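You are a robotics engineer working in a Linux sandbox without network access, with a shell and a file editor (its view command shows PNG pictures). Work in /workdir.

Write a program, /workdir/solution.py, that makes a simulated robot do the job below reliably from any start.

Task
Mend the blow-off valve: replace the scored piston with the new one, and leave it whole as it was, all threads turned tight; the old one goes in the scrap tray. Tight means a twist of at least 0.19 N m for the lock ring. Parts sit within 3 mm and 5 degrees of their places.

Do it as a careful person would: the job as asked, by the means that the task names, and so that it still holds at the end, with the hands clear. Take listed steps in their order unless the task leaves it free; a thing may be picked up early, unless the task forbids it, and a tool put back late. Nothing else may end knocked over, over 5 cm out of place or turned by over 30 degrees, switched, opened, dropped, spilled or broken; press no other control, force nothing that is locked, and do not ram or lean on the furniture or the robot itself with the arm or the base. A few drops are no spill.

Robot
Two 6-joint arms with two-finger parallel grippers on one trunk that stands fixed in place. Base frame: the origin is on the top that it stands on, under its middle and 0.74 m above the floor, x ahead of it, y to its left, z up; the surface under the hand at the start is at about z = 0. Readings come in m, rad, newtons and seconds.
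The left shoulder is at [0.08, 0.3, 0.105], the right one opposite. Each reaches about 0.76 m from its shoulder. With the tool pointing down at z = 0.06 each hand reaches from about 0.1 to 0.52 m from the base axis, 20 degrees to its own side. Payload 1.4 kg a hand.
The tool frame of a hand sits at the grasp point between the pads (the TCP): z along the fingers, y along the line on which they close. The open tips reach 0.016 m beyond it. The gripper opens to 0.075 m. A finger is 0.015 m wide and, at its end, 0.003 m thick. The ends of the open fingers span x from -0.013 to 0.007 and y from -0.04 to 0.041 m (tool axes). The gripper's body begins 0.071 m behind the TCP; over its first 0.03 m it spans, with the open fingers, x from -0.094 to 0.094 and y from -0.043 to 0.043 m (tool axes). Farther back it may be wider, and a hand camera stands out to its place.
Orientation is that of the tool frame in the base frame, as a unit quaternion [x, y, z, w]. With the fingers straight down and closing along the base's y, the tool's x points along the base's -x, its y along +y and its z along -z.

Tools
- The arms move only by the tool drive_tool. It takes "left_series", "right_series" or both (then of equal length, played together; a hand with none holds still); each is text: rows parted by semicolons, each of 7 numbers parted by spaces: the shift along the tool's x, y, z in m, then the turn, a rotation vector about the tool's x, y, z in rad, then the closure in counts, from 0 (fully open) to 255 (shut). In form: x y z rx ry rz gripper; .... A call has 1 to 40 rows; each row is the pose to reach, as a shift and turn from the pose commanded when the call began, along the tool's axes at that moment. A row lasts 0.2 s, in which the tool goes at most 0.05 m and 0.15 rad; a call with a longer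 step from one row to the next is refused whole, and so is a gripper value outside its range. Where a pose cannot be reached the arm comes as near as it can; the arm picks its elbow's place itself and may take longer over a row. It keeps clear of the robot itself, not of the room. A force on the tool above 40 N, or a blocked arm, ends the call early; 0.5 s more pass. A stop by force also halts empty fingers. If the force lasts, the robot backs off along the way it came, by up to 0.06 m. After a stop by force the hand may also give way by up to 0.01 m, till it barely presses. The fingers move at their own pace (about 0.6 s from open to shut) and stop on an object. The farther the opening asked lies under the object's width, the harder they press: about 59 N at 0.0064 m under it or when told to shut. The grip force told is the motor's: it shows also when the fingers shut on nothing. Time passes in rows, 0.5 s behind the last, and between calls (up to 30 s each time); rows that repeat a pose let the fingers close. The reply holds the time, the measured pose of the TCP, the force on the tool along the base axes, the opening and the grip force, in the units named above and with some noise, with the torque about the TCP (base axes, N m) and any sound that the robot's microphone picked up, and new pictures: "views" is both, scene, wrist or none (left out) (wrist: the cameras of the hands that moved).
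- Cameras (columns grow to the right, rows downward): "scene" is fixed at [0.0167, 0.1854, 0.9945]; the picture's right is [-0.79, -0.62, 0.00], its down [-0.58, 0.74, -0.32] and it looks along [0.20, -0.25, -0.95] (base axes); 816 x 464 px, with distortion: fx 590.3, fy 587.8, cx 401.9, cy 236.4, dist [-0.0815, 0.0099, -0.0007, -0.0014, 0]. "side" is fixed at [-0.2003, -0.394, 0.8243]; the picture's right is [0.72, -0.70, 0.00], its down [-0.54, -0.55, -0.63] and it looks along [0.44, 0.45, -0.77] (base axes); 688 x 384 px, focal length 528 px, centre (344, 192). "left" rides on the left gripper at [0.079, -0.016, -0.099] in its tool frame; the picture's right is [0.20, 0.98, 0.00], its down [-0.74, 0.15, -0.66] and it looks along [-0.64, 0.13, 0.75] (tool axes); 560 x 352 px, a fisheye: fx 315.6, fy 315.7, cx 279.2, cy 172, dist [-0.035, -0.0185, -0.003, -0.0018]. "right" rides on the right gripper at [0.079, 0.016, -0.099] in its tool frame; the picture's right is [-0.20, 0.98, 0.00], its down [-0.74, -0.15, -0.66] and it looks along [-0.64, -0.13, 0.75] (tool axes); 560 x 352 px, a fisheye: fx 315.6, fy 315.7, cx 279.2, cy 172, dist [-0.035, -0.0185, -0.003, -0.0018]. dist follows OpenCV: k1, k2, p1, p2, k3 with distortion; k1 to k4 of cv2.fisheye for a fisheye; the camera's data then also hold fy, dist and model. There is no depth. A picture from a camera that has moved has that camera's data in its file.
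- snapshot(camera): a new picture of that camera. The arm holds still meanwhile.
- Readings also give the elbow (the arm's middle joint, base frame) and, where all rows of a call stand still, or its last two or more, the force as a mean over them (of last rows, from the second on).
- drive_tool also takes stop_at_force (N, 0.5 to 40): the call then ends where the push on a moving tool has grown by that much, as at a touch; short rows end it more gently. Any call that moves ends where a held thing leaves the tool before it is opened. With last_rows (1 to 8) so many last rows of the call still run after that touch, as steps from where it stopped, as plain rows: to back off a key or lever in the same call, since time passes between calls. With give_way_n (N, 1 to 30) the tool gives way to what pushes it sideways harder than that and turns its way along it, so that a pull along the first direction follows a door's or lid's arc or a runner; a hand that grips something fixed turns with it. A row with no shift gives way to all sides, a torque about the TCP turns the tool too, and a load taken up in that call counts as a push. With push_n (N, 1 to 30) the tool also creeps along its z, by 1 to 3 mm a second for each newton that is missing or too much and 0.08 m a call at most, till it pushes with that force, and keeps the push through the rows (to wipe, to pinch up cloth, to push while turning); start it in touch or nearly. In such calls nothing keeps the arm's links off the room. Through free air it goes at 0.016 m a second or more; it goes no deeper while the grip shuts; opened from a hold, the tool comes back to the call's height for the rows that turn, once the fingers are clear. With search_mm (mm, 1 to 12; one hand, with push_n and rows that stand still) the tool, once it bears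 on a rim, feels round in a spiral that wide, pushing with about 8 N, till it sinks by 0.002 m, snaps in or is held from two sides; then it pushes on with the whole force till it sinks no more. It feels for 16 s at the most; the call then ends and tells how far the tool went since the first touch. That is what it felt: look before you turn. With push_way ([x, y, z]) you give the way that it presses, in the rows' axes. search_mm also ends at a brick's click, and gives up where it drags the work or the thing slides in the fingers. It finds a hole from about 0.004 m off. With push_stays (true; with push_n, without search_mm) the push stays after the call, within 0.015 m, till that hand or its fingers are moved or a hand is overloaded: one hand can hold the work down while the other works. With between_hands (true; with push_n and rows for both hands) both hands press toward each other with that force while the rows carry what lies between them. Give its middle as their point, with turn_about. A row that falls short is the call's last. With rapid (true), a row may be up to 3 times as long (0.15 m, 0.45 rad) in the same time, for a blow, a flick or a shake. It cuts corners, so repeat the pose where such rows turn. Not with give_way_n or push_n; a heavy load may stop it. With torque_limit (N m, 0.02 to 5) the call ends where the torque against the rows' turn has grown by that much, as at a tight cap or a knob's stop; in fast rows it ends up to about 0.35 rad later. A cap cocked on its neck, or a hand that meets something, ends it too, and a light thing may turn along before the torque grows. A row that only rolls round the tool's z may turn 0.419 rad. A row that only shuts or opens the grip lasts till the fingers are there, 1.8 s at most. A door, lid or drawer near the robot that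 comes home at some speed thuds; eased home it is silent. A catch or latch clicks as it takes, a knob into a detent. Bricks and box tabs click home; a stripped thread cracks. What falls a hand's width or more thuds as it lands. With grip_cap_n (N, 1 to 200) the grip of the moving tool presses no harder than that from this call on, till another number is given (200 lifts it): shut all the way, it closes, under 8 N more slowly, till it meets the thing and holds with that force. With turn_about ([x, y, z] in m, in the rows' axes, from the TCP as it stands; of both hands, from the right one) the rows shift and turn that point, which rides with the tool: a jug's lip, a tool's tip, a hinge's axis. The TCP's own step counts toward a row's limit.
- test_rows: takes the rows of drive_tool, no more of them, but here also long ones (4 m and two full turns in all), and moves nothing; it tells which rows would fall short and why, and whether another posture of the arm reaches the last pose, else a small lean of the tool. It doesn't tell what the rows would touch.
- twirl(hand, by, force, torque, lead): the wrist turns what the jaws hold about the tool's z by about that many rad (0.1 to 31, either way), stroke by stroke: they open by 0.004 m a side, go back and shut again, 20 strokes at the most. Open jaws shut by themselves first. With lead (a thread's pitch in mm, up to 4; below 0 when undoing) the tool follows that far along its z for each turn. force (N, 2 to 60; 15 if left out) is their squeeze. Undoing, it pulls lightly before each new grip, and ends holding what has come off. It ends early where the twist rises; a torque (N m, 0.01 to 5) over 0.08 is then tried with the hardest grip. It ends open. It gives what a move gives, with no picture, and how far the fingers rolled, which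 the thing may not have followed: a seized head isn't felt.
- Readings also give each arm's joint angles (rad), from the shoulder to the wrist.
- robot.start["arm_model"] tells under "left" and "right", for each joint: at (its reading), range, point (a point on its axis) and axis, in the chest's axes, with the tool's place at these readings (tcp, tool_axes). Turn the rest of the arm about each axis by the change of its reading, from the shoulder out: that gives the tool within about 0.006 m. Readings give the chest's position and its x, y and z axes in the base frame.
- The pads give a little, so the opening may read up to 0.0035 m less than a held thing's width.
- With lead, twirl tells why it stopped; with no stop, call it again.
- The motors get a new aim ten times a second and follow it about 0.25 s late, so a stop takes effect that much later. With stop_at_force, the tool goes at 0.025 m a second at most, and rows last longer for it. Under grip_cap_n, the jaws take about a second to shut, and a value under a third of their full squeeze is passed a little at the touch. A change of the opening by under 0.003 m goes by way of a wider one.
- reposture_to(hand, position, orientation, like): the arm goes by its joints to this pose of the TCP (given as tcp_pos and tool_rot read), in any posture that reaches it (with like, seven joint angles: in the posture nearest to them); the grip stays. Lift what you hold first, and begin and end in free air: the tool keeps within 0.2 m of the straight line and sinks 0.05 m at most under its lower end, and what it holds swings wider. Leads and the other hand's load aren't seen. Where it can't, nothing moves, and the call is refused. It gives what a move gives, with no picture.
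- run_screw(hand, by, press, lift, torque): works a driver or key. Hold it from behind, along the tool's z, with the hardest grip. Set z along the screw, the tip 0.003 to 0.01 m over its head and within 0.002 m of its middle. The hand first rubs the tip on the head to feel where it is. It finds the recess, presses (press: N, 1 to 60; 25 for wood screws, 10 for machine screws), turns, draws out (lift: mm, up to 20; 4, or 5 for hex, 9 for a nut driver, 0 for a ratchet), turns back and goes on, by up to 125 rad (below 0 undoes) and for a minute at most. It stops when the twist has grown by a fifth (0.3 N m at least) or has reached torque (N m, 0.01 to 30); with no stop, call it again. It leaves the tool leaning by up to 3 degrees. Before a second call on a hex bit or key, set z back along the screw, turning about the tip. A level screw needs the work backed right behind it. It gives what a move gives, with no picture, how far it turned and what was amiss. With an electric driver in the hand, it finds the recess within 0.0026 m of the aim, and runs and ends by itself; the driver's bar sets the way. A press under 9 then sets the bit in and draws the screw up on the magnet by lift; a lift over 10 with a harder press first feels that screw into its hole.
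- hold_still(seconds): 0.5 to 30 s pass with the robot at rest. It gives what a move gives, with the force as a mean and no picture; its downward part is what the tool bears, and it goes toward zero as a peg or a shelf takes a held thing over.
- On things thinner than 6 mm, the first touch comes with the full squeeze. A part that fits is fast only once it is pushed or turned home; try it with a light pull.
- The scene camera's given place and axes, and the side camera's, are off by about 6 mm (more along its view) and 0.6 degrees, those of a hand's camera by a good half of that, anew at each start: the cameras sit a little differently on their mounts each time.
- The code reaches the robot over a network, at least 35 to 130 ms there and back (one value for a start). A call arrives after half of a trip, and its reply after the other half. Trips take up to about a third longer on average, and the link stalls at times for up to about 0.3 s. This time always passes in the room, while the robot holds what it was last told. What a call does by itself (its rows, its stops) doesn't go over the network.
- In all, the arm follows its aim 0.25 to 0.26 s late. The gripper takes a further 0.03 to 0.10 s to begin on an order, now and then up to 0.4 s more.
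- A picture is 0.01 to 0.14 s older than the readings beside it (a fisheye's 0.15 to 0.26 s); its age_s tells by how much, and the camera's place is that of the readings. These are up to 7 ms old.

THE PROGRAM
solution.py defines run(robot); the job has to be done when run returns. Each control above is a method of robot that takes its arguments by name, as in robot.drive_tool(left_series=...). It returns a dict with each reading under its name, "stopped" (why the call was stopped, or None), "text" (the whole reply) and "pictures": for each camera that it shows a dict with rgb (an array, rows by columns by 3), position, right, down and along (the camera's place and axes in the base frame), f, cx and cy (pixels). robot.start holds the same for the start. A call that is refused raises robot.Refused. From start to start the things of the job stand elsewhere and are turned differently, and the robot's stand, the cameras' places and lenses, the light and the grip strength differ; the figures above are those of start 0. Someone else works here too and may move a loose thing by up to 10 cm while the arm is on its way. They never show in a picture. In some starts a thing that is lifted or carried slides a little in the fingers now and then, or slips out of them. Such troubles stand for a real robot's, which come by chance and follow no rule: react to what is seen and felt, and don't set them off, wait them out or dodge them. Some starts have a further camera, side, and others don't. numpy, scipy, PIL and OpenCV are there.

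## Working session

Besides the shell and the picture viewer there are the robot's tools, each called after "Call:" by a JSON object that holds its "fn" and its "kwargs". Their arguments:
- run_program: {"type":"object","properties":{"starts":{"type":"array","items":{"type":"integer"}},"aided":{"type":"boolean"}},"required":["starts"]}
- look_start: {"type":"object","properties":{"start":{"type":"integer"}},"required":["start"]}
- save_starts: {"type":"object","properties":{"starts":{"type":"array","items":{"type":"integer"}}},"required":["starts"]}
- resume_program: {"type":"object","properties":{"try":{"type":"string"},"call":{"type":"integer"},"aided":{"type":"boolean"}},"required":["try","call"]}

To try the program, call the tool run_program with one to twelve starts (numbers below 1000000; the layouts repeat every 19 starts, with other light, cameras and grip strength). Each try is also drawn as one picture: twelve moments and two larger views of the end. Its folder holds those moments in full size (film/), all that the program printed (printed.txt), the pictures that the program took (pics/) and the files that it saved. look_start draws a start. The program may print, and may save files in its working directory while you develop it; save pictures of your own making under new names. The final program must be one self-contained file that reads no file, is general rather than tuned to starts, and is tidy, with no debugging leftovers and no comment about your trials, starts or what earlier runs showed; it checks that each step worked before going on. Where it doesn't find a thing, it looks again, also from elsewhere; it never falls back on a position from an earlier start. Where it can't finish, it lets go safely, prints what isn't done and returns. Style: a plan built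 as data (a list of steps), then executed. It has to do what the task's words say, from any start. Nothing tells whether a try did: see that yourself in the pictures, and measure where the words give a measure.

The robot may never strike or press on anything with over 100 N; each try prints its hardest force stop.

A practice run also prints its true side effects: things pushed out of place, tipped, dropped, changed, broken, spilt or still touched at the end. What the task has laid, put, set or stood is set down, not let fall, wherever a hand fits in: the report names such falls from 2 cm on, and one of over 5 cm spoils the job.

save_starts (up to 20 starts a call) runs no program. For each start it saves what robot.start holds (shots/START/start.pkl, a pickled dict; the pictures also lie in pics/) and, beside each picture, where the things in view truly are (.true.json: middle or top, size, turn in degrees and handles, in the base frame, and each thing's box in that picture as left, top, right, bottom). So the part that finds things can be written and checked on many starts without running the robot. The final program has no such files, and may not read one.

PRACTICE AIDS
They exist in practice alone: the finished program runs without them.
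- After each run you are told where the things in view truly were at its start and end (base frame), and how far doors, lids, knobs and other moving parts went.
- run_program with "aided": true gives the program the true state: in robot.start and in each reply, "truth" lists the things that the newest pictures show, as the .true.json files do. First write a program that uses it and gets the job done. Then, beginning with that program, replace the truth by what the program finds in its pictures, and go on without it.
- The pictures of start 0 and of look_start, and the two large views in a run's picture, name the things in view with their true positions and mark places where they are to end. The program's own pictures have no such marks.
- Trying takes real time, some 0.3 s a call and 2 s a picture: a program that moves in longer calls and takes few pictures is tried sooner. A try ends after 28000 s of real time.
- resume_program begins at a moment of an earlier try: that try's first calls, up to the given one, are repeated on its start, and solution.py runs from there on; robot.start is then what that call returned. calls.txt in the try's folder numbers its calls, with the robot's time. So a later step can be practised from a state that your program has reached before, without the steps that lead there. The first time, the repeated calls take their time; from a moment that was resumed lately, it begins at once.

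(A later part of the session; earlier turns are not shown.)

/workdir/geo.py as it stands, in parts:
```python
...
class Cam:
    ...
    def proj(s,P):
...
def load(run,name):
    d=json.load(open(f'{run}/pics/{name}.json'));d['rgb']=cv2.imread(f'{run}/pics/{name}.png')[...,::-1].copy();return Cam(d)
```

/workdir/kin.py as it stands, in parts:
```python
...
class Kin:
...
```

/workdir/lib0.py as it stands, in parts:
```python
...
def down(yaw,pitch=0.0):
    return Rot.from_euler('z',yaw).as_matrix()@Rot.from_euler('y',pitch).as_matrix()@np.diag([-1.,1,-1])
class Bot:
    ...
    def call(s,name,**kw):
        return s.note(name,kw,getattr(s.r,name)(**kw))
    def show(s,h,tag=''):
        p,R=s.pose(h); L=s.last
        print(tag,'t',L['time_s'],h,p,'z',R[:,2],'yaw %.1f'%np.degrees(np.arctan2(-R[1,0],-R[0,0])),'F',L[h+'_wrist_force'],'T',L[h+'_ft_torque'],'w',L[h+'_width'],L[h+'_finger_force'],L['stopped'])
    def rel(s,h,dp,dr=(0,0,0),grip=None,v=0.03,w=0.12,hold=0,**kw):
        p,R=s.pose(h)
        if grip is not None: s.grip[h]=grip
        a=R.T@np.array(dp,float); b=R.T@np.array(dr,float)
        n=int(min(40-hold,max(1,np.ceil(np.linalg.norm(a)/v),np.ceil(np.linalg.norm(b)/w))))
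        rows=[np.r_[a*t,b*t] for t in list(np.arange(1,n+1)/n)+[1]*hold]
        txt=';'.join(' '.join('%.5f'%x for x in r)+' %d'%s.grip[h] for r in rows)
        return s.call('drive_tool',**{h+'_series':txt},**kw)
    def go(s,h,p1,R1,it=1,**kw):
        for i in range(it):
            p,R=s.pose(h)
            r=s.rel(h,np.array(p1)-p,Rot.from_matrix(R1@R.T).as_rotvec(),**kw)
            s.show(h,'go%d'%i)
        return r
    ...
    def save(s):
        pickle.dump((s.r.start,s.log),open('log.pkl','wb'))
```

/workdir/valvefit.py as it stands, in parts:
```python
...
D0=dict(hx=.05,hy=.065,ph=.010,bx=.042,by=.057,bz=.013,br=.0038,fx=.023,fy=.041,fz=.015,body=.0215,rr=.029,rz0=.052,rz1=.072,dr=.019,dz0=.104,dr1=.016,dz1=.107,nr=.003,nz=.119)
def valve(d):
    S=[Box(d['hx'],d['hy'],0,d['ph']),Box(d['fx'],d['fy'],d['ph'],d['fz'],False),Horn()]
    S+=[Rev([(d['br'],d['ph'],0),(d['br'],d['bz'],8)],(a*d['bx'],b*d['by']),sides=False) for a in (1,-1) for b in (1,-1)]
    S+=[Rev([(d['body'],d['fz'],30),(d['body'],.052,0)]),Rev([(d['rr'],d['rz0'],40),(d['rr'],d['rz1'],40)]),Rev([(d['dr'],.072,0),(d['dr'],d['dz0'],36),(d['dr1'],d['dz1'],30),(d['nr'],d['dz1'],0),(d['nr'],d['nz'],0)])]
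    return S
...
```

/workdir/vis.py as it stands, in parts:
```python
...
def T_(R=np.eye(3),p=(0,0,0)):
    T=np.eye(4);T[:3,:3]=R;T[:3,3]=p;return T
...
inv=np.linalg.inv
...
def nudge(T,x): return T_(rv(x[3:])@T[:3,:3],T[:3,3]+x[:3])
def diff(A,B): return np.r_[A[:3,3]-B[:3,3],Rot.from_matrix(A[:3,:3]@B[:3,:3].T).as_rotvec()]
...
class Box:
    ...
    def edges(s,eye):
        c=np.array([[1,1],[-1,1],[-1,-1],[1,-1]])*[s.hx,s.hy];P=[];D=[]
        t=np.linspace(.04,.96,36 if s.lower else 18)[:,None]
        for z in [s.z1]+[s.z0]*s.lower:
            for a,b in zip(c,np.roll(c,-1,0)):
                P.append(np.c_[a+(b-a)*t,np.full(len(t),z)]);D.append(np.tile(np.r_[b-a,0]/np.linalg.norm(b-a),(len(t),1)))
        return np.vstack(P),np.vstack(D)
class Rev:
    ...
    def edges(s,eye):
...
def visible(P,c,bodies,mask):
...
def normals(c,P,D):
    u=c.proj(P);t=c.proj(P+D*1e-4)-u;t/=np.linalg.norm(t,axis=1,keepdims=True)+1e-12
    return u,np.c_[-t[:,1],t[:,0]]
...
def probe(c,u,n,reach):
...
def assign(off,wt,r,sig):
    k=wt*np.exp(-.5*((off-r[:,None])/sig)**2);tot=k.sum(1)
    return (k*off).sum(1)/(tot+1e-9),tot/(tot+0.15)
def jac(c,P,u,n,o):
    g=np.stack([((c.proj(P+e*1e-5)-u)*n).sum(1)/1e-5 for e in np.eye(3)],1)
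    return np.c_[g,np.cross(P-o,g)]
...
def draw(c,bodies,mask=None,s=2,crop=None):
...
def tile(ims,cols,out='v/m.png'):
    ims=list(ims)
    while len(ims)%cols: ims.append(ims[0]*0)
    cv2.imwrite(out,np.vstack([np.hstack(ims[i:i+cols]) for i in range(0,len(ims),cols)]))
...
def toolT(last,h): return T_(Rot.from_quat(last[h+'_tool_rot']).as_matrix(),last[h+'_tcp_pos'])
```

View /workdir/v/m.png

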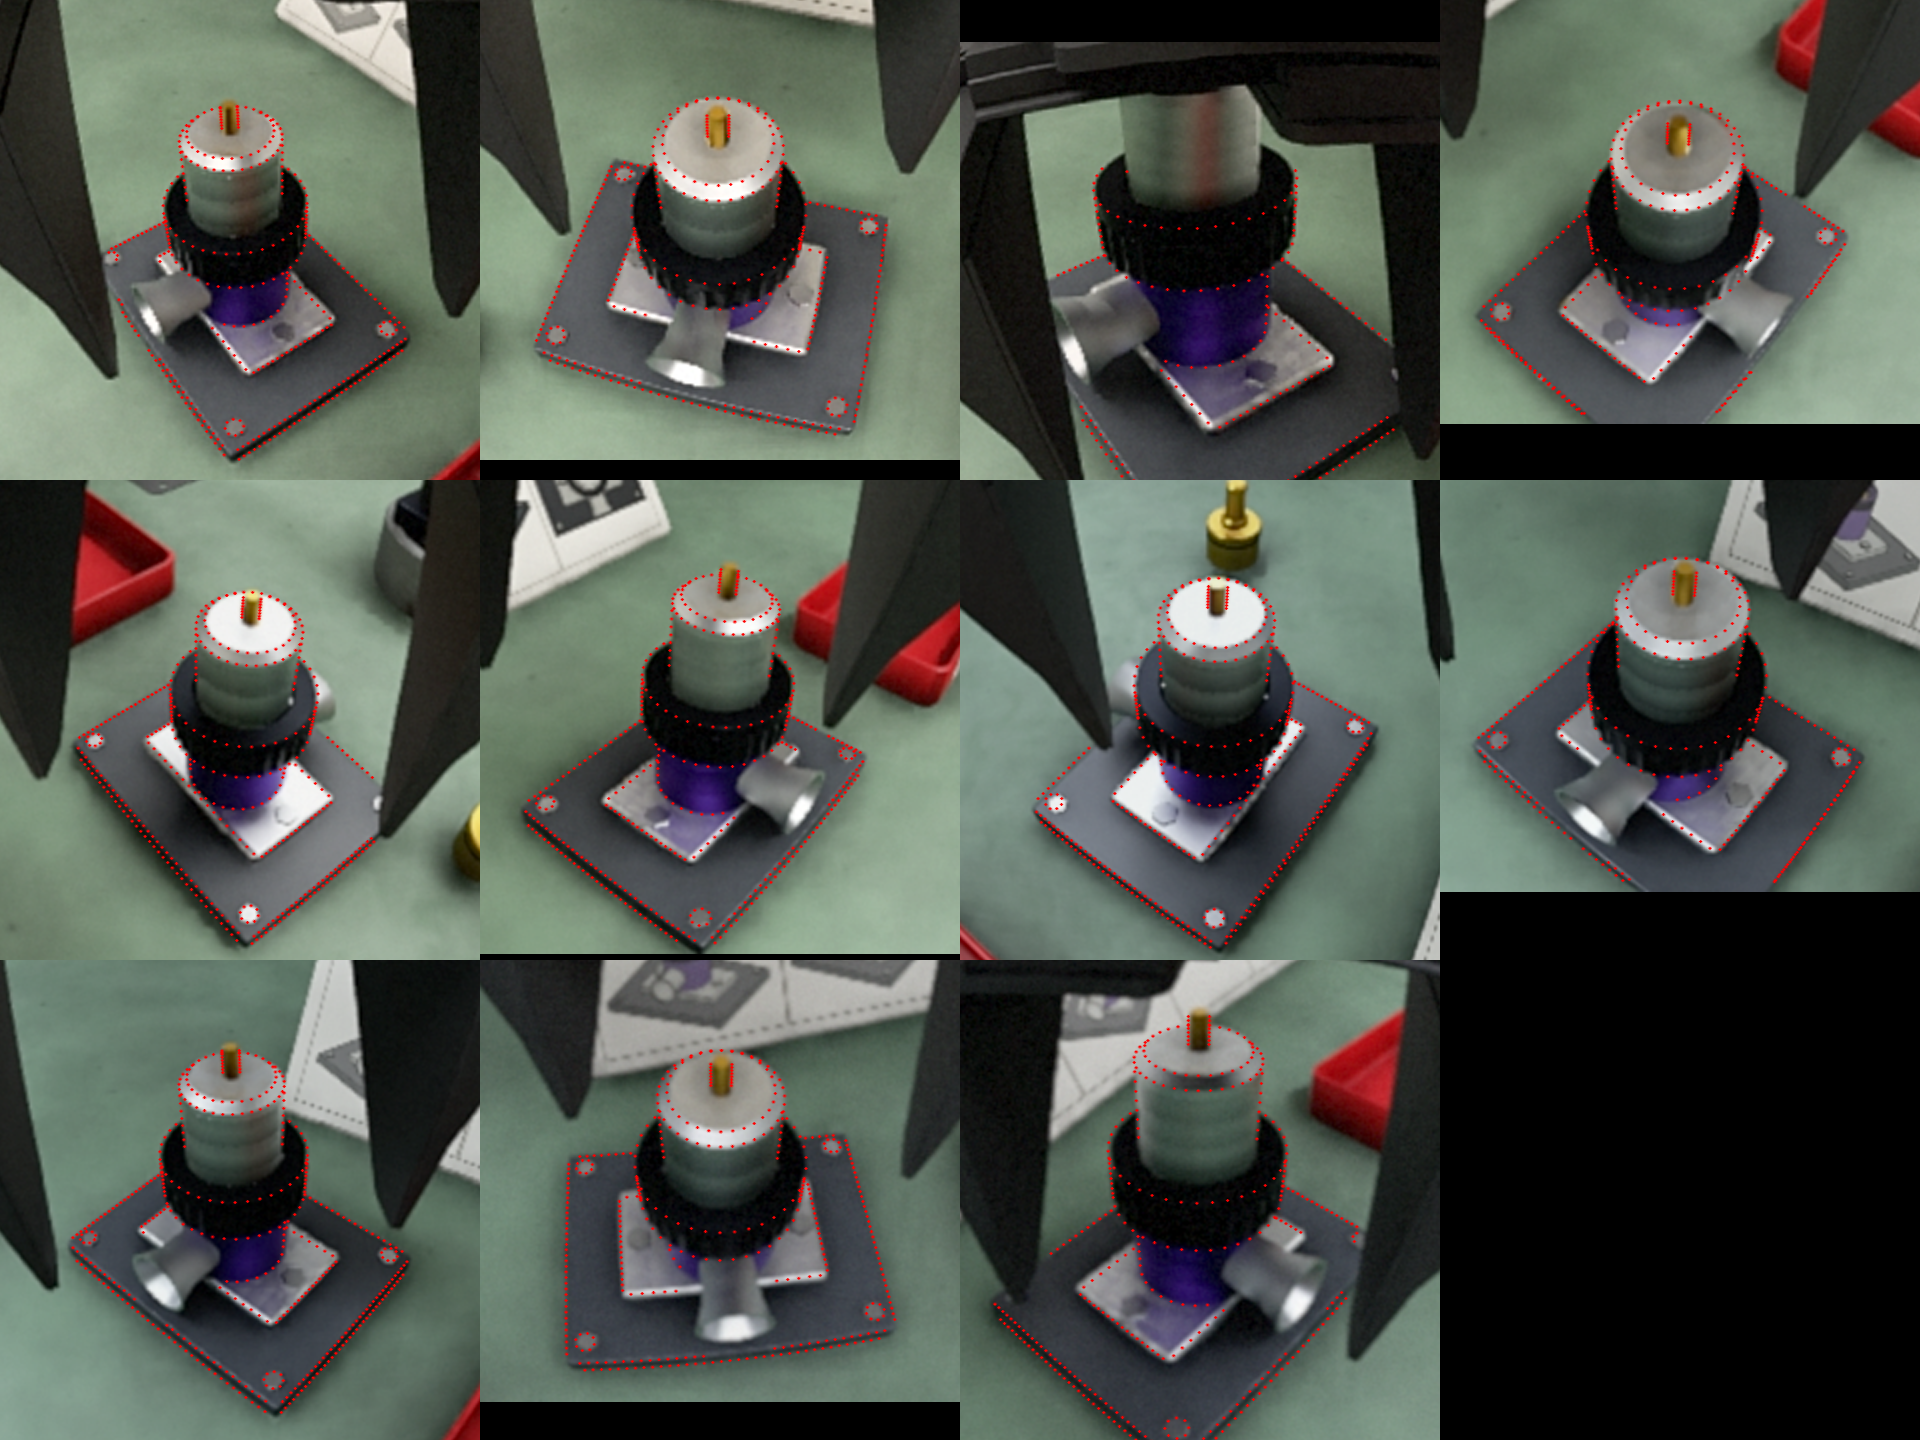

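```bash
cd /workdir && cat > bundle.py <<'E'
from vis import *
def bundle(views,make,D,free,sigs=(1.5,1,0.8,0.7,0.7),prior=None):
    "views: dicts c,T,mask,others,(sigma,T0)"
    D=dict(D)
    for sig in sigs:
        Hs=np.eye(len(free))/.002**2;bs=np.zeros(len(free));keep=[];S=make(D);Sd=[make({**D,k:D[k]+1e-5}) for k in free];ws=[]
        for v in views:
            c,T=v['c'],v['T'];P,Dd=edges(S,T,c);ok=visible(P,c,[(S,T),*v.get('others',())],v['mask']);u,n=normals(c,P[ok],Dd[ok])
            off,wt=probe(c,u,n,np.ceil(2.5*sig));J=jac(c,P[ok],u,n,T[:3,3]);K=np.stack([((c.proj(edges(s,T,c)[0][ok])-u)*n).sum(1)/1e-5 for s in Sd],1)
            m,w=assign(off,wt,np.zeros(len(u)),sig);W=w/(1.5*sig)**2;ws.append(w.mean())
            Pi=np.diag(1/np.array(v.get('sigma',[1]*6))**2);e=diff(T,v.get('T0',T))
            A=J.T@(J*W[:,None])+Pi;B=J.T@(K*W[:,None]);a=J.T@(W*m)-Pi@e;Ai=inv(A)
            Hs+=K.T@(K*W[:,None])-B.T@Ai@B;bs+=K.T@(W*m)-B.T@Ai@a;keep.append((Ai,B,a))
        d=np.linalg.solve(Hs,bs)
        for k,x in zip(free,d): D[k]+=x
        for v,(Ai,B,a) in zip(views,keep): v['T']=nudge(v['T'],Ai@(a-B@d))
    print('%.3f'%np.mean(ws),{k:round(float(D[k])*1000,2) for k in free})
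    return D
E
cat > vb.py <<'E'
from valvefit import *
from bundle import *
views=pickle.load(open('views.pkl','rb'));vs=[dict(c=v[3],T=v[6],mask=v[5]) for v in views]
D=D0
for i in range(3): D=bundle(vs,valve,D,[k for k in D0 if k not in('bx','by','rz1')],(1.2,1,.8,.8))
for v,w in zip(views,vs): v[6]=w['T']
pickle.dump(views,open('views2.pkl','wb'));pickle.dump(D,open('D.pkl','wb'))
S=valve(D)
tile([draw(v[3],[(S,v[6])],v[5],4,(v[6][:3,3]+[0,0,.04],110,110)) for v in views[::21]][:4],2)
E
python3 vb.py
```

```text
0.790 {'hx': 50.63, 'hy': 65.83, 'ph': 8.94, 'bz': 11.25, 'br': 3.81, 'fx': 24.58, 'fy': 41.23, 'fz': 15.12, 'body': 22.74, 'rr': 29.02, 'rz0': 52.75, 'dr': 18.86, 'dz0': 104.94, 'dr1': 15.35, 'dz1': 108.52, 'nr': 2.97, 'nz': 119.0}
0.791 {'hx': 50.63, 'hy': 65.84, 'ph': 8.93, 'bz': 11.23, 'br': 3.82, 'fx': 24.78, 'fy': 41.22, 'fz': 15.14, 'body': 22.73, 'rr': 29.02, 'rz0': 52.76, 'dr': 18.86, 'dz0': 104.95, 'dr1': 15.35, 'dz1': 108.52, 'nr': 2.97, 'nz': 119.0}
0.791 {'hx': 50.63, 'hy': 65.85, 'ph': 8.93, 'bz': 11.24, 'br': 3.81, 'fx': 24.79, 'fy': 41.22, 'fz': 15.13, 'body': 22.73, 'rr': 29.02, 'rz0': 52.76, 'dr': 18.86, 'dz0': 104.94, 'dr1': 15.35, 'dz1': 108.52, 'nr': 2.97, 'nz': 119.0}
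```

View /workdir/v/m.png

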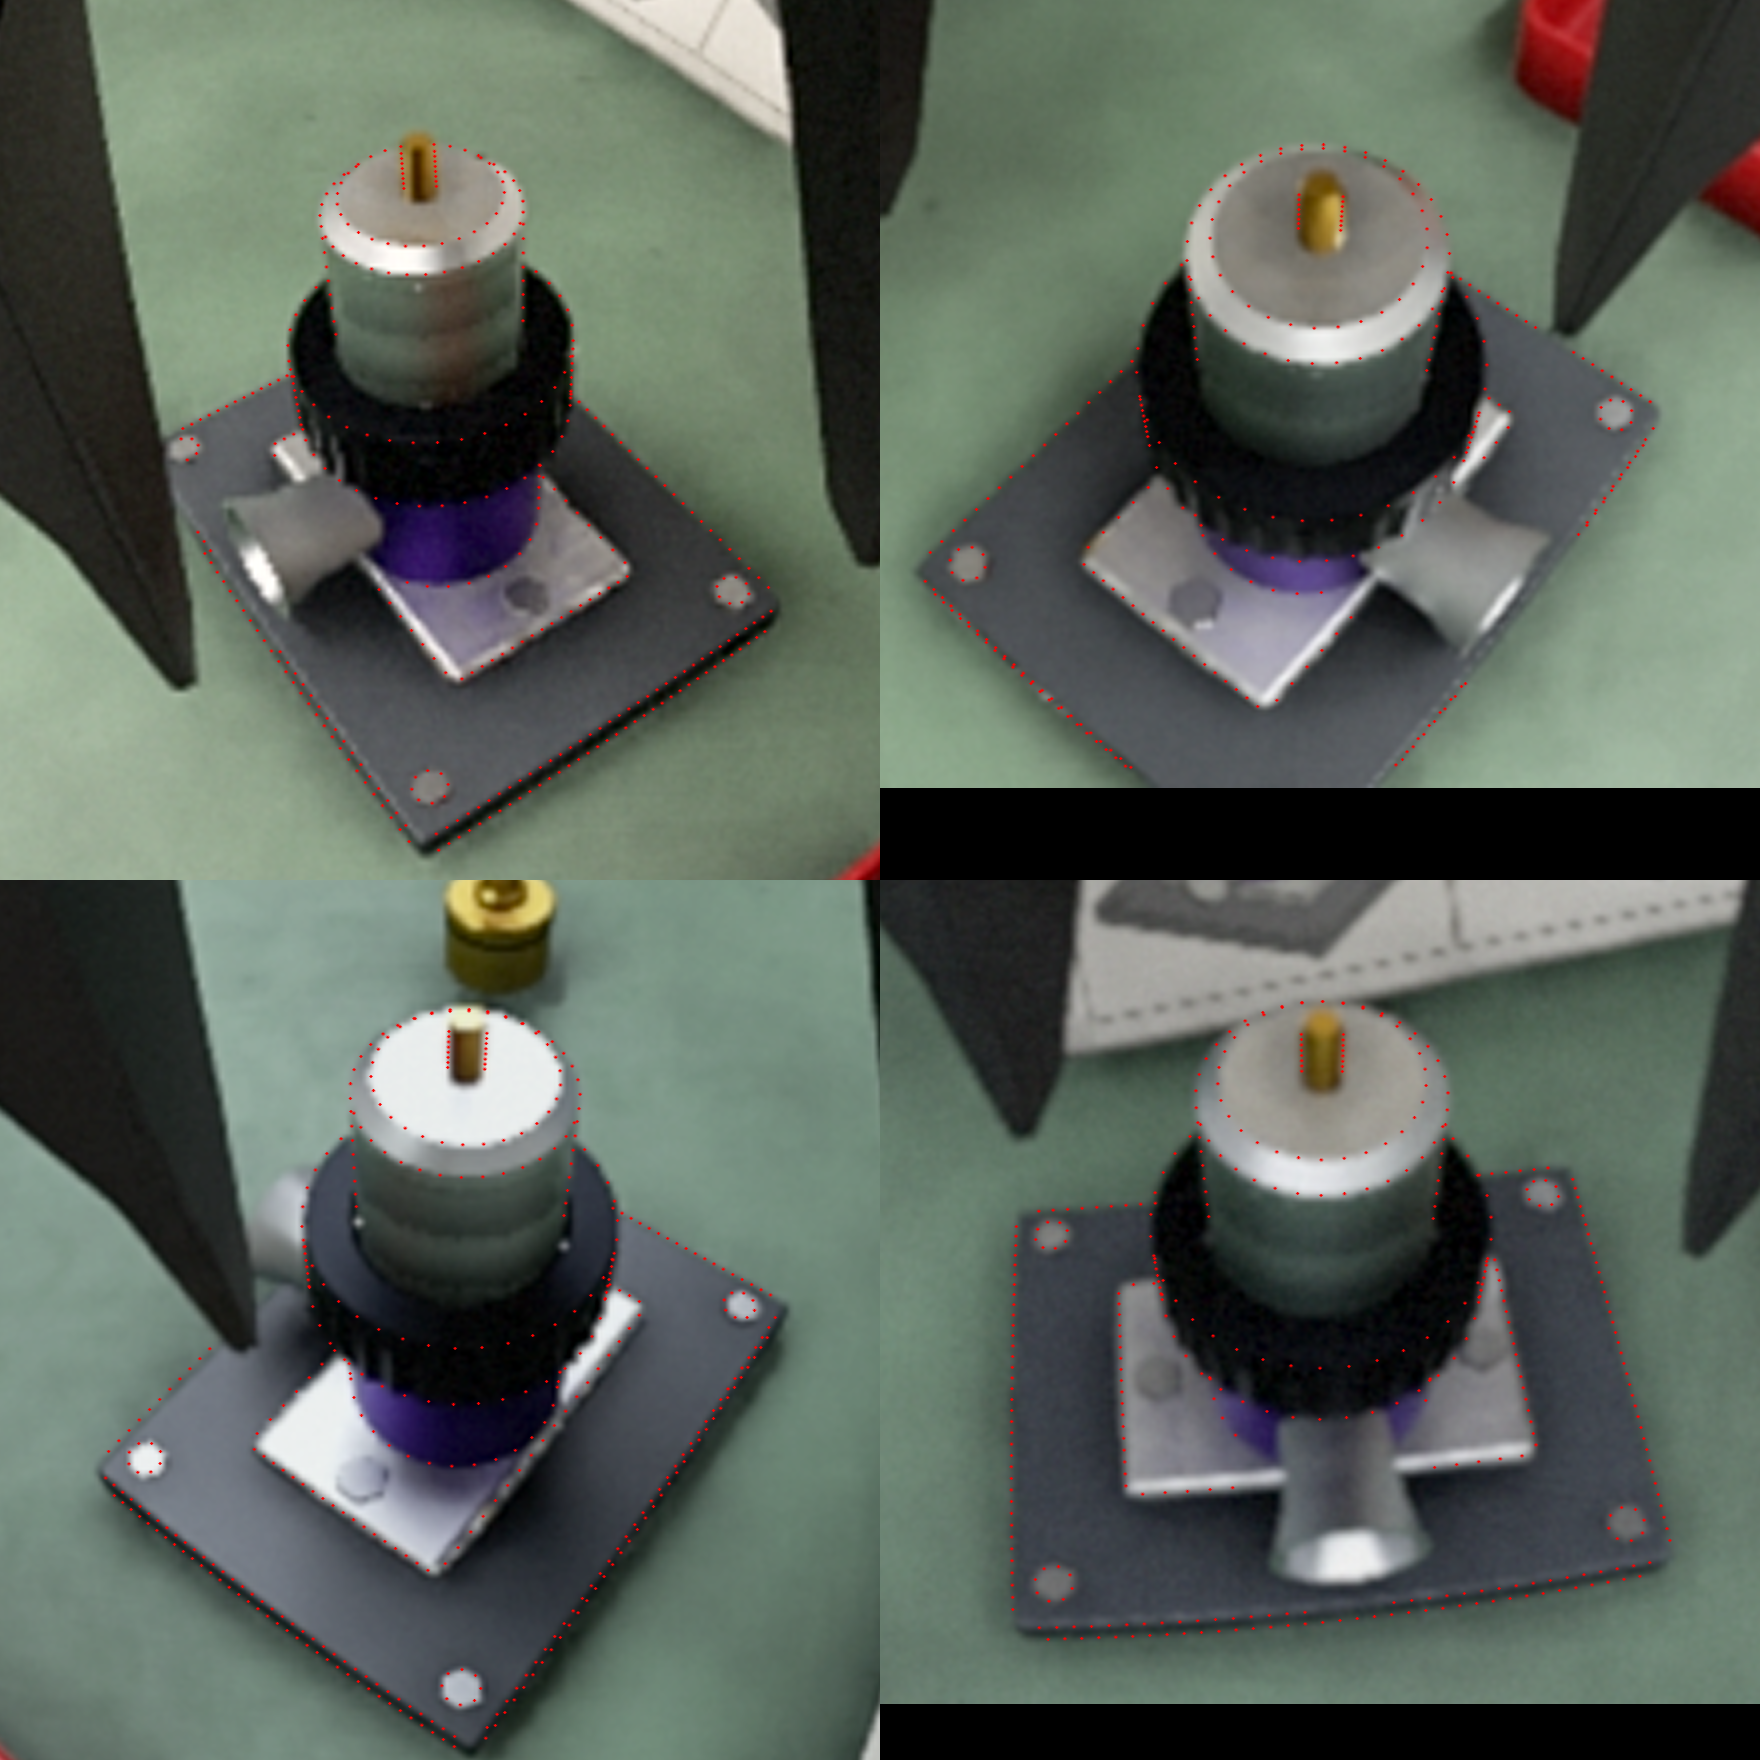

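```bash
cd /workdir && cat > errm.py <<'E'
from vis import *
from kin import Kin
views=pickle.load(open('views2.pkl','rb'))
for s in (6,14):
  st,_=pickle.load(open(f'runs/003_start{s}/log.pkl','rb'))
  for h in ('right','left'):
    k=Kin(st['arm_model'][h]);rows=[]
    for v in views:
        if v[0]!=s or v[2]!=h: continue
        _,i,_,c,last,mask,T,M,T0=v
        q=np.array(last[h+'_joint angles']);rd=toolT(last,h);rel=inv(T)@rd
        rows.append((q,rd,rel,T0))
    fk=lambda q:T_(*k.fk(q)[::-1])
    print(s,h,'fk vs read',np.std([diff(fk(q),rd) for q,rd,_,_ in rows],0)*1000)
    def true(r,sc,M):
        C=r[2]@M;C[:3,3]*=sc;return r[3]@C@inv(M)
    def res(x,flat=True):
        o=[]
        for r in rows:
            q=r[0].copy();q[k.idx]+=x[:6]
            pred=fk(q)@inv(fk(r[0]))@r[1]@nudge(np.eye(4),np.r_[x[7:10],0,0,0])
            o.append(diff(true(r,1+x[6],M),pred)*[1e3,1e3,1e3,57.3,57.3,57.3])
        return np.r_[(np.array(o)*[1,1,1,3,3,3]).ravel(),x[7:10]*300] if flat else np.array(o)
    r=least_squares(res,np.zeros(10),loss='soft_l1');print(np.degrees(r.x[:6]),r.x[6:]);R=res(r.x,False);print('resid',R.mean(0),R.std(0))
    if s==14 or h=='right':
      for a,b in zip(rows,R): print(np.round(a[0][k.idx],2),np.round(diff(true(a,1/1.0127,M),a[1])*[1e3,1e3,1e3,57.3,57.3,57.3],1),np.round(b,1))
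E
python3 errm.py
```

```text
6 right fk vs read [0.206  0.2671 0.1926 1.3058 0.8733 0.9399]
[ 0.0369 -0.0659  1.0429 -0.6096 -0.3675 -1.1867] [-0.0171  0.0001  0.0001 -0.0015]
resid [-0.0272 -0.0348 -0.0187  0.0112  0.0035 -0.0245] [0.6957 0.4588 0.5082 0.1308 0.1346 0.211 ]
[1.13 0.14 1.58 1.43 1.57 0.  ] [-1.5 -2.4 -1.  -0.   0.4  1.2] [ 0.  -0.4  0.3  0.2 -0.1 -0.1]
[1.14 0.3  1.38 1.46 1.57 0.  ] [-1.  -1.8 -1.  -0.   0.5  1.1] [ 0.3 -0.1  0.3  0.1 -0.  -0.1]
[ 1.13  0.47  1.15  1.52  1.57 -0.  ] [-1.5 -0.9 -1.6 -0.1  0.6  1.5] [-0.3  0.3 -0.4  0.   0.1  0.3]
[ 1.06  0.28  1.42  1.47  1.57 -0.77] [-1.7 -0.7 -1.2  0.1  0.8  1.2] [-0.9  0.5  0.3  0.2  0.3 -0. ]
[ 1.03  0.34  1.32  1.47  1.57 -1.5 ] [-0.7 -0.1 -0.8 -0.1  0.7  1.3] [-0.1  0.2  0.9  0.   0.2  0.1]
[ 1.17  0.38  1.27  1.49  1.57 -1.36] [ 0.1 -1.  -1.  -0.3  0.6  0.8] [ 0.8 -0.7  0.6 -0.1  0.1 -0.4]
[ 1.16  0.42  1.22  1.51  1.57 -0.68] [-1.6 -0.5 -1.6 -0.4  0.7  1.4] [-0.9  0.4 -0.2 -0.2  0.2  0.2]
[1.11 0.43 1.2  1.52 1.57 0.67] [-1.9 -0.9 -1.4  0.   0.4  1.4] [-0.   0.4 -0.4  0.2 -0.1  0.1]
[1.19 0.27 1.43 1.45 1.57 0.77] [-2.1 -2.1 -1.7 -0.3  0.3  1.2] [ 0.  -0.2 -0.6 -0.1 -0.2 -0.1]
[1.24 0.33 1.33 1.47 1.58 1.5 ] [-2.4 -1.5 -2.4 -0.4  0.4  1.2] [ 0.3 -0.3 -1.2 -0.2 -0.1 -0. ]
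[1.09 0.38 1.27 1.49 1.57 1.36] [-3.3 -0.6 -1.3 -0.3  0.5  1.4] [-0.8  0.4 -0.2 -0.2  0.   0.2]
[1.13 0.44 1.2  1.52 1.57 0.  ] [-0.3 -0.8 -1.9  0.   0.5  0.7] [ 0.9  0.5 -0.8  0.2 -0.  -0.5]
[ 1.13  0.23  1.48  1.43  1.57 -0.  ] [-1.4 -2.2 -1.1 -0.1  0.5  1.1] [-0.  -0.3  0.1  0.   0.  -0.1]
[ 1.13  0.22  1.67  1.25  1.57 -0.01] [-1.9 -2.5 -1.5 -0.   0.5  1.3] [-0.1  0.1 -0.   0.1  0.   0.1]
[ 1.13  0.24  1.8   1.09  1.57 -0.  ] [-1.1 -2.9 -1.5 -0.2  0.4  1.1] [ 0.9  0.2  0.  -0.  -0.  -0.1]
[ 1.14 -0.12  2.21  0.66  1.57  0.  ] [-1.2 -4.5 -2.4 -0.5 -0.1  1.4] [ 1.2 -0.5  0.1 -0.1 -0.1  0.2]
[ 1.13 -0.07  1.78  1.12  1.57 -0.  ] [-2.6 -3.5 -1.4 -0.4 -0.1  1.3] [-0.9 -1.1  0.7 -0.1 -0.2  0.1]
[1.14 0.42 1.22 1.53 1.57 0.  ] [-0.8 -2.  -1.4 -0.1  0.5  0.9] [ 0.4 -0.6 -0.3  0.   0.  -0.3]
[1.13 0.16 1.55 1.44 1.57 0.  ] [-2.8 -1.4 -0.9 -0.1  0.5  1.4] [-1.4  0.6  0.3  0.  -0.   0.1]
6 left fk vs read [0.2176 0.2292 0.197  1.1121 0.7531 1.2039]
[-0.0935  0.7509 -0.3185  1.0683  2.775   0.1667] [-0.0174 -0.      0.0005 -0.0016]
resid [ 0.0823 -0.0875 -0.1121  0.002   0.023  -0.0089] [0.7304 0.7324 0.9281 0.1627 0.1875 0.1758]
14 right fk vs read [0.1541 0.2385 0.2254 1.116  0.8754 0.8445]
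[ 3.3597 -3.4004  3.7388 -5.7578 -0.2424  2.9188] [-0.009   0.0023  0.0015 -0.002 ]
resid [-0.1681 -0.2229  0.3381  0.0119 -0.0975 -0.03  ] [0.9469 1.1443 2.5411 0.2224 0.3345 0.193 ]
[0.94 0.07 1.66 1.42 1.57 0.01] [-14.2  16.6  -0.6   4.9  -2.8   0.3] [-1.7  1.3  2.4  0.3 -0.1 -0.1]
[0.95 0.24 1.46 1.44 1.57 0.  ] [-14.8  16.4  -0.3   4.9  -2.7   0.5] [-0.2 -0.5 -0.   0.1  0.   0.1]
[ 0.94  0.4   1.24  1.5   1.57 -0.  ] [-14.9  17.5  -0.5   4.8  -2.7   0.6] [ 1.  -1.4 -2.6  0.1  0.1  0.2]
[ 0.87  0.2   1.51  1.44  1.57 -0.77] [-12.6  16.5   0.8   4.8  -3.    0.6] [-0.8  0.2  1.1  0.3  0.1  0.2]
[ 0.83  0.27  1.41  1.46  1.57 -1.51] [-11.8  15.8   4.    4.5  -3.7   0.2] [-1.1 -1.5  0.2  0.2 -0.5 -0.2]
[ 0.97  0.3   1.39  1.45  1.57 -1.37] [-12.2  16.4   3.6   4.7  -2.2  -0.1] [ 1.1  0.7  0.1 -0.1  0.4 -0.6]
[ 0.96  0.35  1.31  1.48  1.57 -0.67] [-14.9  17.9   0.    4.7  -2.4   0.2] [ 0.1  1.2 -1.9 -0.   0.2 -0.2]
[0.91 0.35 1.32 1.48 1.57 0.67] [-15.1  18.    1.2   4.3  -3.    0.6] [-0.1 -2.  -1.3 -0.2 -0.1  0.2]
[1.01 0.2  1.5  1.44 1.57 0.77] [-15.8  18.2   0.2   4.9  -2.4   0.4] [-0.7  1.3 -0.3  0.  -0.  -0.1]
[1.04 0.26 1.42 1.45 1.57 1.5 ] [-16.   18.7   2.5   4.6  -2.3   0.3] [-0.3  0.4 -2.3 -0.4 -0.  -0.1]
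[0.9  0.3  1.38 1.46 1.57 1.36] [-13.7  18.    2.8   4.5  -2.9   0.5] [ 0.1 -2.7 -1.9 -0.1 -0.   0. ]
[0.94 0.37 1.29 1.48 1.57 0.01] [-13.5  16.7  -0.6   4.7  -2.7   0.3] [ 2.2 -1.7 -2.1 -0.   0.  -0.1]
[ 0.93  0.15  1.55  1.44  1.57 -0.01] [-13.3  16.4  -0.2   4.8  -2.9   0.3] [-0.   0.3  1.5  0.2 -0.1 -0.2]
[0.95 0.14 1.77 1.22 1.57 0.  ] [-13.7  15.9  -0.3   4.9  -2.7   0.5] [ 0.2  0.2  1.1  0.2 -0.1  0.1]
[0.95 0.18 1.89 1.07 1.57 0.01] [-13.8  16.2  -1.1   4.8  -2.7   0.5] [-0.   0.5 -0.2  0.2  0.1  0.1]
[ 0.92 -0.18  2.26  0.67  1.55 -0.01] [-14.5  14.6   7.7   4.7  -3.    1. ] [-0.5 -0.4  6.1 -0.5 -1.1  0.1]
[ 0.94 -0.13  1.85  1.12  1.58  0.  ] [-15.5  15.5   6.5   4.8  -2.9   0.7] [-1.9 -0.3  6.3 -0.4 -0.8 -0. ]
[0.95 0.38 1.28 1.53 1.58 0.01] [-15.   17.6  -1.7   4.8  -2.9   0.7] [ 0.4 -0.6 -2.4  0.2  0.   0.3]
[ 0.94  0.08  1.66  1.4   1.57 -0.  ] [-13.6  16.3  -0.4   4.9  -2.8   0.4] [-1.1  0.9  2.4  0.2 -0.  -0. ]
14 left fk vs read [0.2223 0.2206 0.2244 1.1024 1.0587 1.3717]
[ 1.9272 -1.0152  1.4017 -2.5597  1.3271 -0.1171] [-0.0106  0.0013 -0.0007 -0.0023]
resid [-0.1648  0.0977  0.0235 -0.0121 -0.018   0.0229] [0.8988 0.6741 1.0571 0.273  0.2477 0.2124]
[ 0.99  0.2   1.49  1.45  1.57 -0.  ] [-5.  -7.3  0.7 -1.2 -2.3 -1.8] [-1.8 -0.8  1.2 -0.1 -0.   0.2]
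[ 1.    0.36  1.3   1.48  1.57 -0.  ] [-4.8 -7.   0.4 -1.3 -2.3 -1.8] [-0.4  0.3  0.2 -0.2 -0.   0.2]
[ 1.    0.49  1.12  1.53  1.57 -0.  ] [-4.6 -8.  -0.9 -1.3 -2.3 -2.1] [ 0.5  0.  -1.8 -0.2 -0.  -0.1]
[1.06 0.33 1.35 1.48 1.57 0.76] [-5.4 -7.5 -0.2 -1.  -2.3 -1.9] [ 0.1 -0.5  0.1  0.3 -0.2  0.1]
[1.1  0.4  1.23 1.5  1.57 1.49] [-7.2 -8.5  0.  -0.8 -2.2 -2. ] [-0.2 -0.5 -1.1  0.6 -0.1  0.1]
[0.96 0.45 1.18 1.52 1.57 1.36] [-7.5 -8.1 -0.1 -0.6 -2.4 -2.2] [-1.5  0.8 -1.   0.4 -0.1 -0.1]
[0.98 0.48 1.12 1.53 1.57 0.69] [-4.8 -7.1 -0.3 -1.  -2.4 -1.9] [ 1.   1.2 -0.8  0.1 -0.1  0.2]
[0.99 0.5  1.1  1.53 1.57 0.52] [-4.6 -7.2 -0.5 -0.9 -2.3 -1.7] [ 1.1  1.1 -1.1  0.2  0.   0.3]
[ 0.93  0.34  1.34  1.48  1.57 -0.77] [-3.5 -8.5  1.2 -1.3 -2.  -2.3] [-0.7 -0.6  0.  -0.3  0.3 -0.3]
[ 0.92  0.4   1.23  1.5   1.57 -1.49] [-3.4 -8.4  4.  -1.5 -2.4 -1.5] [-0.6  1.   0.9 -0.6 -0.   0.5]
[ 1.03  0.44  1.19  1.5   1.57 -1.37] [-3.  -9.3  3.3 -1.1 -1.6 -1.8] [ 0.9 -0.4  0.3  0.1  0.6  0.3]
[ 1.03  0.49  1.12  1.52  1.57 -0.73] [-3.5 -8.3  1.2 -1.4 -1.9 -2.2] [ 1.   0.1 -0.8 -0.1  0.3 -0.2]
[1.   0.31 1.38 1.46 1.57 0.  ] [-5.2 -7.6  0.  -1.3 -2.3 -2.3] [-1.3 -0.7  0.2 -0.2 -0.  -0.2]
[1.   0.28 1.61 1.25 1.57 0.  ] [-4.8 -7.  -0.1 -1.3 -2.3 -2.3] [-0.7 -0.5 -0.  -0.1 -0.  -0.2]
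[1.   0.28 1.74 1.11 1.57 0.  ] [-4.3 -6.4  0.5 -1.2 -2.2 -2.1] [-0.2 -0.   0.4 -0.1  0.  -0.1]
[ 1.   -0.05  2.15  0.65  1.57 -0.  ] [-4.  -4.7  2.7 -0.8 -2.8 -1.6] [ 0.6  0.7  1.2  0.4 -0.6 -0.1]
[ 1.   -0.01  1.73  1.12  1.57 -0.01] [-4.5 -5.1  3.4 -1.2 -2.6 -1.7] [-0.3  1.2  2.6 -0.1 -0.4 -0.1]
[1.   0.47 1.15 1.53 1.58 0.  ] [-4.3 -8.  -0.6 -1.4 -2.2 -2. ] [ 0.6 -0.1 -1.2 -0.2  0.1 -0. ]
[ 1.    0.2   1.5   1.44  1.57 -0.  ] [-4.6 -6.7  0.6 -1.3 -2.5 -2. ] [-1.3 -0.3  1.1 -0.2 -0.2 -0. ]
```

```bash
cd /workdir && cat > errm.py <<'E'
from vis import *
from kin import Kin
views=pickle.load(open('views2.pkl','rb'))
for s in (6,14):
  st,_=pickle.load(open(f'runs/003_start{s}/log.pkl','rb'))
  for h in ('right','left'):
    k=Kin(st['arm_model'][h]);rows=[]
    for v in views:
        if v[0]!=s or v[2]!=h: continue
        _,i,_,c,last,mask,T,M,T0=v
        q=np.array(last[h+'_joint angles']);rd=toolT(last,h);rel=inv(T)@rd
        rows.append((q,rd,rel,T0,np.array(last[h+'_wrist_force']),np.array(last[h+'_ft_torque'])))
    fk=lambda q:T_(*k.fk(q)[::-1])
    def true(r,sc,M):
        C=r[2]@M;C[:3,3]*=sc;return r[3]@C@inv(M)
    def res(x,flat=True):
        o=[]
        for r in rows:
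            q=r[0].copy();q[k.idx]+=x[:6]
            pred=T_(p=x[13:16])@fk(q)@inv(fk(r[0]))@r[1]@nudge(np.eye(4),x[7:13])
            o.append(diff(true(r,1+x[6],M),pred)*[1e3,1e3,1e3,57.3,57.3,57.3])
        return np.r_[(np.array(o)*[1,1,1,3,3,3]).ravel(),x[7:10]*300,x[10:13]*100,x[13:16]*50,x[:6]*10] if flat else np.array(o)
    r=least_squares(res,np.zeros(16),loss='soft_l1');print(s,h,np.degrees(r.x[:6]),r.x[6],r.x[7:10]*1000,np.degrees(r.x[10:13]),r.x[13:]*1000);R=res(r.x,False);print('   resid',R.std(0))
    if s==6 and h=='right':
      for a,b in zip(rows,R): print(np.round(a[0][k.idx],2),np.round(b,1),a[4],a[5])
E
python3 errm.py
```

```text
6 right [-0.1009  0.2123  0.5488 -0.266  -0.353  -1.3112] -0.019622539366291044 [-0.234  -0.0102 -2.6412] [-0.0226 -0.1729 -0.0129] [-1.1092 -0.1665 -2.3608]
   resid [0.6917 0.4505 0.4583 0.1098 0.0914 0.2111]
[1.13 0.14 1.58 1.43 1.57 0.  ] [ 0.1 -0.4  0.1  0.1 -0.1 -0.1] [ 0.6 -1.   0. ] [ 0.03 -0.04 -0.04]
[1.14 0.3  1.38 1.46 1.57 0.  ] [ 0.3 -0.1  0.2  0.1  0.  -0.1] [-1.2 -2.7 -1.7] [ 0.06 -0.02 -0.04]
[ 1.13  0.47  1.15  1.52  1.57 -0.  ] [-0.4  0.4 -0.3 -0.   0.1  0.3] [-2.2 -2.  -1.7] [ 0.06 -0.04  0.01]
[ 1.06  0.28  1.42  1.47  1.57 -0.77] [-0.9  0.5  0.3  0.2  0.2 -0. ] [0.6 2.1 2.1] [-0.03  0.02 -0.01]
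[ 1.03  0.34  1.32  1.47  1.57 -1.5 ] [-0.2  0.3  1.   0.1  0.   0.1] [-1.  -2.8 -1.3] [-0.01 -0.03 -0.05]
[ 1.17  0.38  1.27  1.49  1.57 -1.36] [ 0.9 -0.7  0.8 -0.  -0.1 -0.4] [-2.7 -9.5 -4.6] [0.11 0.03 0.07]
[ 1.16  0.42  1.22  1.51  1.57 -0.68] [-0.9  0.4 -0.1 -0.2  0.1  0.2] [-1.4 -2.2 -1. ] [0.03 0.02 0.  ]
[1.11 0.43 1.2  1.52 1.57 0.67] [-0.1  0.5 -0.2  0.2 -0.   0.1] [-3.3 -7.4 -4.6] [ 0.11 -0.05  0.06]
[1.19 0.27 1.43 1.45 1.57 0.77] [ 0.1 -0.3 -0.6 -0.1 -0.1 -0.1] [1.2 2.  1. ] [-0.02  0.03  0.  ]
[1.24 0.33 1.33 1.47 1.58 1.5 ] [ 0.4 -0.2 -1.1 -0.1  0.1 -0. ] [ 0.  -1.6 -1.2] [0.05 0.   0.03]
[1.09 0.38 1.27 1.49 1.57 1.36] [-0.8  0.6 -0.1 -0.   0.1  0.2] [-2.1 -1.6 -2.5] [ 0.01 -0.03 -0.01]
[1.13 0.44 1.2  1.52 1.57 0.  ] [ 0.8  0.5 -0.6  0.1 -0.  -0.5] [-3.5 -6.2 -4.7] [ 0.08 -0.02 -0.07]
[ 1.13  0.23  1.48  1.43  1.57 -0.  ] [ 0.  -0.3  0.  -0.   0.  -0.1] [1.4 1.3 1. ] [-0.01  0.    0.  ]
[ 1.13  0.22  1.67  1.25  1.57 -0.01] [-0.1 -0.1 -0.   0.1  0.   0.1] [0.4 2.8 0.8] [-0.01  0.02 -0.03]
[ 1.13  0.24  1.8   1.09  1.57 -0.  ] [ 0.9 -0.1  0.2 -0.1 -0.  -0.1] [0.  0.5 1.6] [-0.02  0.03 -0.01]
[ 1.14 -0.12  2.21  0.66  1.57  0.  ] [ 1.3 -0.4  0.1 -0.2 -0.1  0.2] [0.9 2.4 0.7] [-0.03  0.    0.  ]
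[ 1.13 -0.07  1.78  1.12  1.57 -0.  ] [-0.6 -0.7  0.4 -0.1 -0.2  0.1] [-1.2 -2.4 -2.2] [ 0.07  0.   -0.01]
[1.14 0.42 1.22 1.53 1.57 0.  ] [ 0.3 -0.6 -0.2 -0.   0.  -0.3] [2.8 3.2 1.8] [-0.11 -0.01 -0.07]
[1.13 0.16 1.55 1.44 1.57 0.  ] [-1.3  0.5  0.1 -0.  -0.   0.1] [2.  2.4 1.7] [ 0.    0.04 -0.05]
6 left [ 0.5857 -0.173  -0.0676  1.9345  2.7719  0.8331] -0.019688698921482842 [ 0.0199  0.2321 -3.806 ] [ 0.022  -0.1732 -0.0163] [ 5.9393 -2.8477 -6.2217]
   resid [0.6366 0.3776 0.5784 0.1433 0.1738 0.1758]
14 right [ 0.7707 -0.0188  0.1997 -5.4858 -0.5137  0.3491] -0.016057073379943342 [ 0.4226  0.5254 -2.8304] [ 0.0016 -0.2018 -0.0088] [-21.423   -4.0789  -0.2199]
   resid [0.7182 0.4355 0.6011 0.1125 0.1842 0.2087]
14 left [ 0.2158  0.3413  0.0765 -2.3341  1.1318 -1.7957] -0.01868210405087487 [ 0.1016 -0.0759 -2.5356] [-0.096  -0.3904  0.0192] [-11.7549  -1.5972  -0.2081]
   resid [0.6526 0.4961 0.5773 0.1496 0.1428 0.2195]
```

```bash
cd /workdir && cat > vb.py <<'E'
from valvefit import *
from bundle import *
views=pickle.load(open('views2.pkl','rb'));vs=[dict(c=v[3],T=v[6],mask=v[5]) for v in views]
D=pickle.load(open('D.pkl','rb'));k=0.056/D['by']
D={a:b*k for a,b in D.items()}
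for v in vs: v['T']=T_(v['T'][:3,:3],v['c'].p+(v['T'][:3,3]-v['c'].p)*k)
for i in range(2): D=bundle(vs,valve,D,[k for k in D0 if k not in('by','nz')],(1.2,1,.8,.8))
for v,w in zip(views,vs): v[6]=w['T']
pickle.dump(views,open('views2.pkl','wb'));pickle.dump(D,open('D.pkl','wb'))
E
python3 vb.py; python3 errm.py | grep -v '^\['
```

```text
0.790 {'hx': 49.63, 'hy': 64.56, 'ph': 8.64, 'bx': 41.05, 'bz': 10.88, 'br': 3.74, 'fx': 24.3, 'fy': 40.41, 'fz': 14.67, 'body': 22.28, 'rr': 28.46, 'rz0': 51.46, 'rz1': 70.24, 'dr': 18.5, 'dz0': 102.56, 'dr1': 15.07, 'dz1': 106.07, 'nr': 2.91}
0.790 {'hx': 49.63, 'hy': 64.56, 'ph': 8.63, 'bx': 41.05, 'bz': 10.88, 'br': 3.74, 'fx': 24.3, 'fy': 40.41, 'fz': 14.67, 'body': 22.28, 'rr': 28.46, 'rz0': 51.46, 'rz1': 70.23, 'dr': 18.5, 'dz0': 102.55, 'dr1': 15.07, 'dz1': 106.06, 'nr': 2.91}
6 right [-0.1061  0.1492  0.4376 -0.0918 -0.3488 -1.3117] -0.0009775935619761524 [-0.1961 -0.0133 -2.2089] [-0.0099 -0.2627 -0.0126] [-0.9779  0.2075 -3.3405]
   resid [0.6928 0.459  0.4609 0.1128 0.0906 0.1901]
6 left [ 0.5675 -0.2583 -0.1454  2.0981  2.7758  0.8151] -0.0004951137692644419 [ 0.1408  0.2433 -3.4882] [ 0.0153 -0.2626 -0.0166] [ 6.0704 -3.3443 -7.0909]
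   resid [0.6311 0.378  0.5615 0.1389 0.1787 0.1829]
14 right [ 0.7976 -0.1089  0.1517 -5.3639 -0.4964  0.3739] 0.0030097963266871933 [ 0.5003  0.552  -2.4769] [ 0.0155 -0.2807 -0.0091] [-21.0818  -3.8541  -1.0291]
   resid [0.7238 0.45   0.645  0.1199 0.1772 0.2006]
14 left [ 0.1915  0.2569  0.0043 -2.1857  1.1385 -1.8228] 0.0004172236737441263 [ 0.1976 -0.0736 -2.2607] [-0.109  -0.4771  0.0197] [-11.6874  -2.0662  -1.2001]
   resid [0.6508 0.4989 0.5566 0.1601 0.1406 0.2129]
```

```bash
cd /workdir && cat lib0.py - > solution.py <<'E'
import sys
def run(robot):
    sys.stdout=open('out.txt','w',buffering=1)
    b=Bot(robot);h='right'
    b.rel(h,[-0.1,0,0.03])
    b.go(h,[0.27,-0.33,0.12],down(0.5))
    for d in ([0,0,-0.05],[0.05,0,0],[0,-0.05,0],[0,0,0.05]):
        b.rel(h,d);b.show(h,str(d))
        for t in (0.5,0.5,1,2): b.call('hold_still',seconds=t);b.show(h,'  hold')
    for d in [[0.001,0,0]]*3+[[-0.001,0,0]]*3+[[0,0.001,0]]*3+[[0,-0.001,0]]*3:
        b.rel(h,d,hold=3);b.show(h,str(d))
    b.rel(h,[0,0,-0.07]);b.show(h)
    r=b.rel(h,[0,0,-0.06],v=0.002,stop_at_force=8,grip=255);b.show(h,'touch');print(r['text'])
    b.rel(h,[0,0,0],hold=3);b.show(h,'zero')
    b.rel(h,[0,0,0.02],hold=3);b.show(h,'up20')
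    r=b.rel(h,[0,0,0],hold=19,push_n=5);b.show(h,'push');print(r['text'])
    b.rel(h,[0,0,0],hold=3);b.show(h,'zero')
    b.rel(h,[0,0,0.02],hold=3);b.show(h,'up20')
    b.save()
E
```

```text
(no output)
```

Call:
{"fn": "run_program", "kwargs": {"starts": [6]}}

```text
start 6: the program ran to its end; ended at 65 s after 41 calls; force stops 0; side effects: none; picture: runs/004_start6/film.png
truly, at the start (base frame, m): new piston middle [0.149, 0.136, 0.027], turned -44.0 degrees; valve dome middle [0.215, 0.03, 0.088], turned -90.0 degrees; lock ring middle [0.215, 0.03, 0.062], turned -90.0 degrees; scrap top [0.2, -0.16, 0.004], turned -90.0 degrees; scrap tray middle [0.2, -0.16, 0.015], turned -90.0 degrees; leaflet middle [0.494, 0.047, 0.133], turned -90.0 degrees; aerosol can middle [0.63, -0.53, 0.098], turned -76.0 degrees; sealed tub middle [0.63, 0.58, 0.025], turned -104.0 degrees
truly, at the end (base frame, m): new piston middle [0.149, 0.136, 0.027], turned -44.0 degrees; valve dome middle [0.215, 0.03, 0.088], turned -90.0 degrees; lock ring middle [0.215, 0.03, 0.062], turned -90.0 degrees; scrap top [0.2, -0.16, 0.004], turned -90.0 degrees; scrap tray middle [0.2, -0.16, 0.015], turned -90.0 degrees; leaflet middle [0.494, 0.047, 0.133], turned -90.0 degrees; aerosol can middle [0.63, -0.53, 0.098], turned -76.0 degrees; sealed tub middle [0.63, 0.58, 0.025], turned -104.0 degrees
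```

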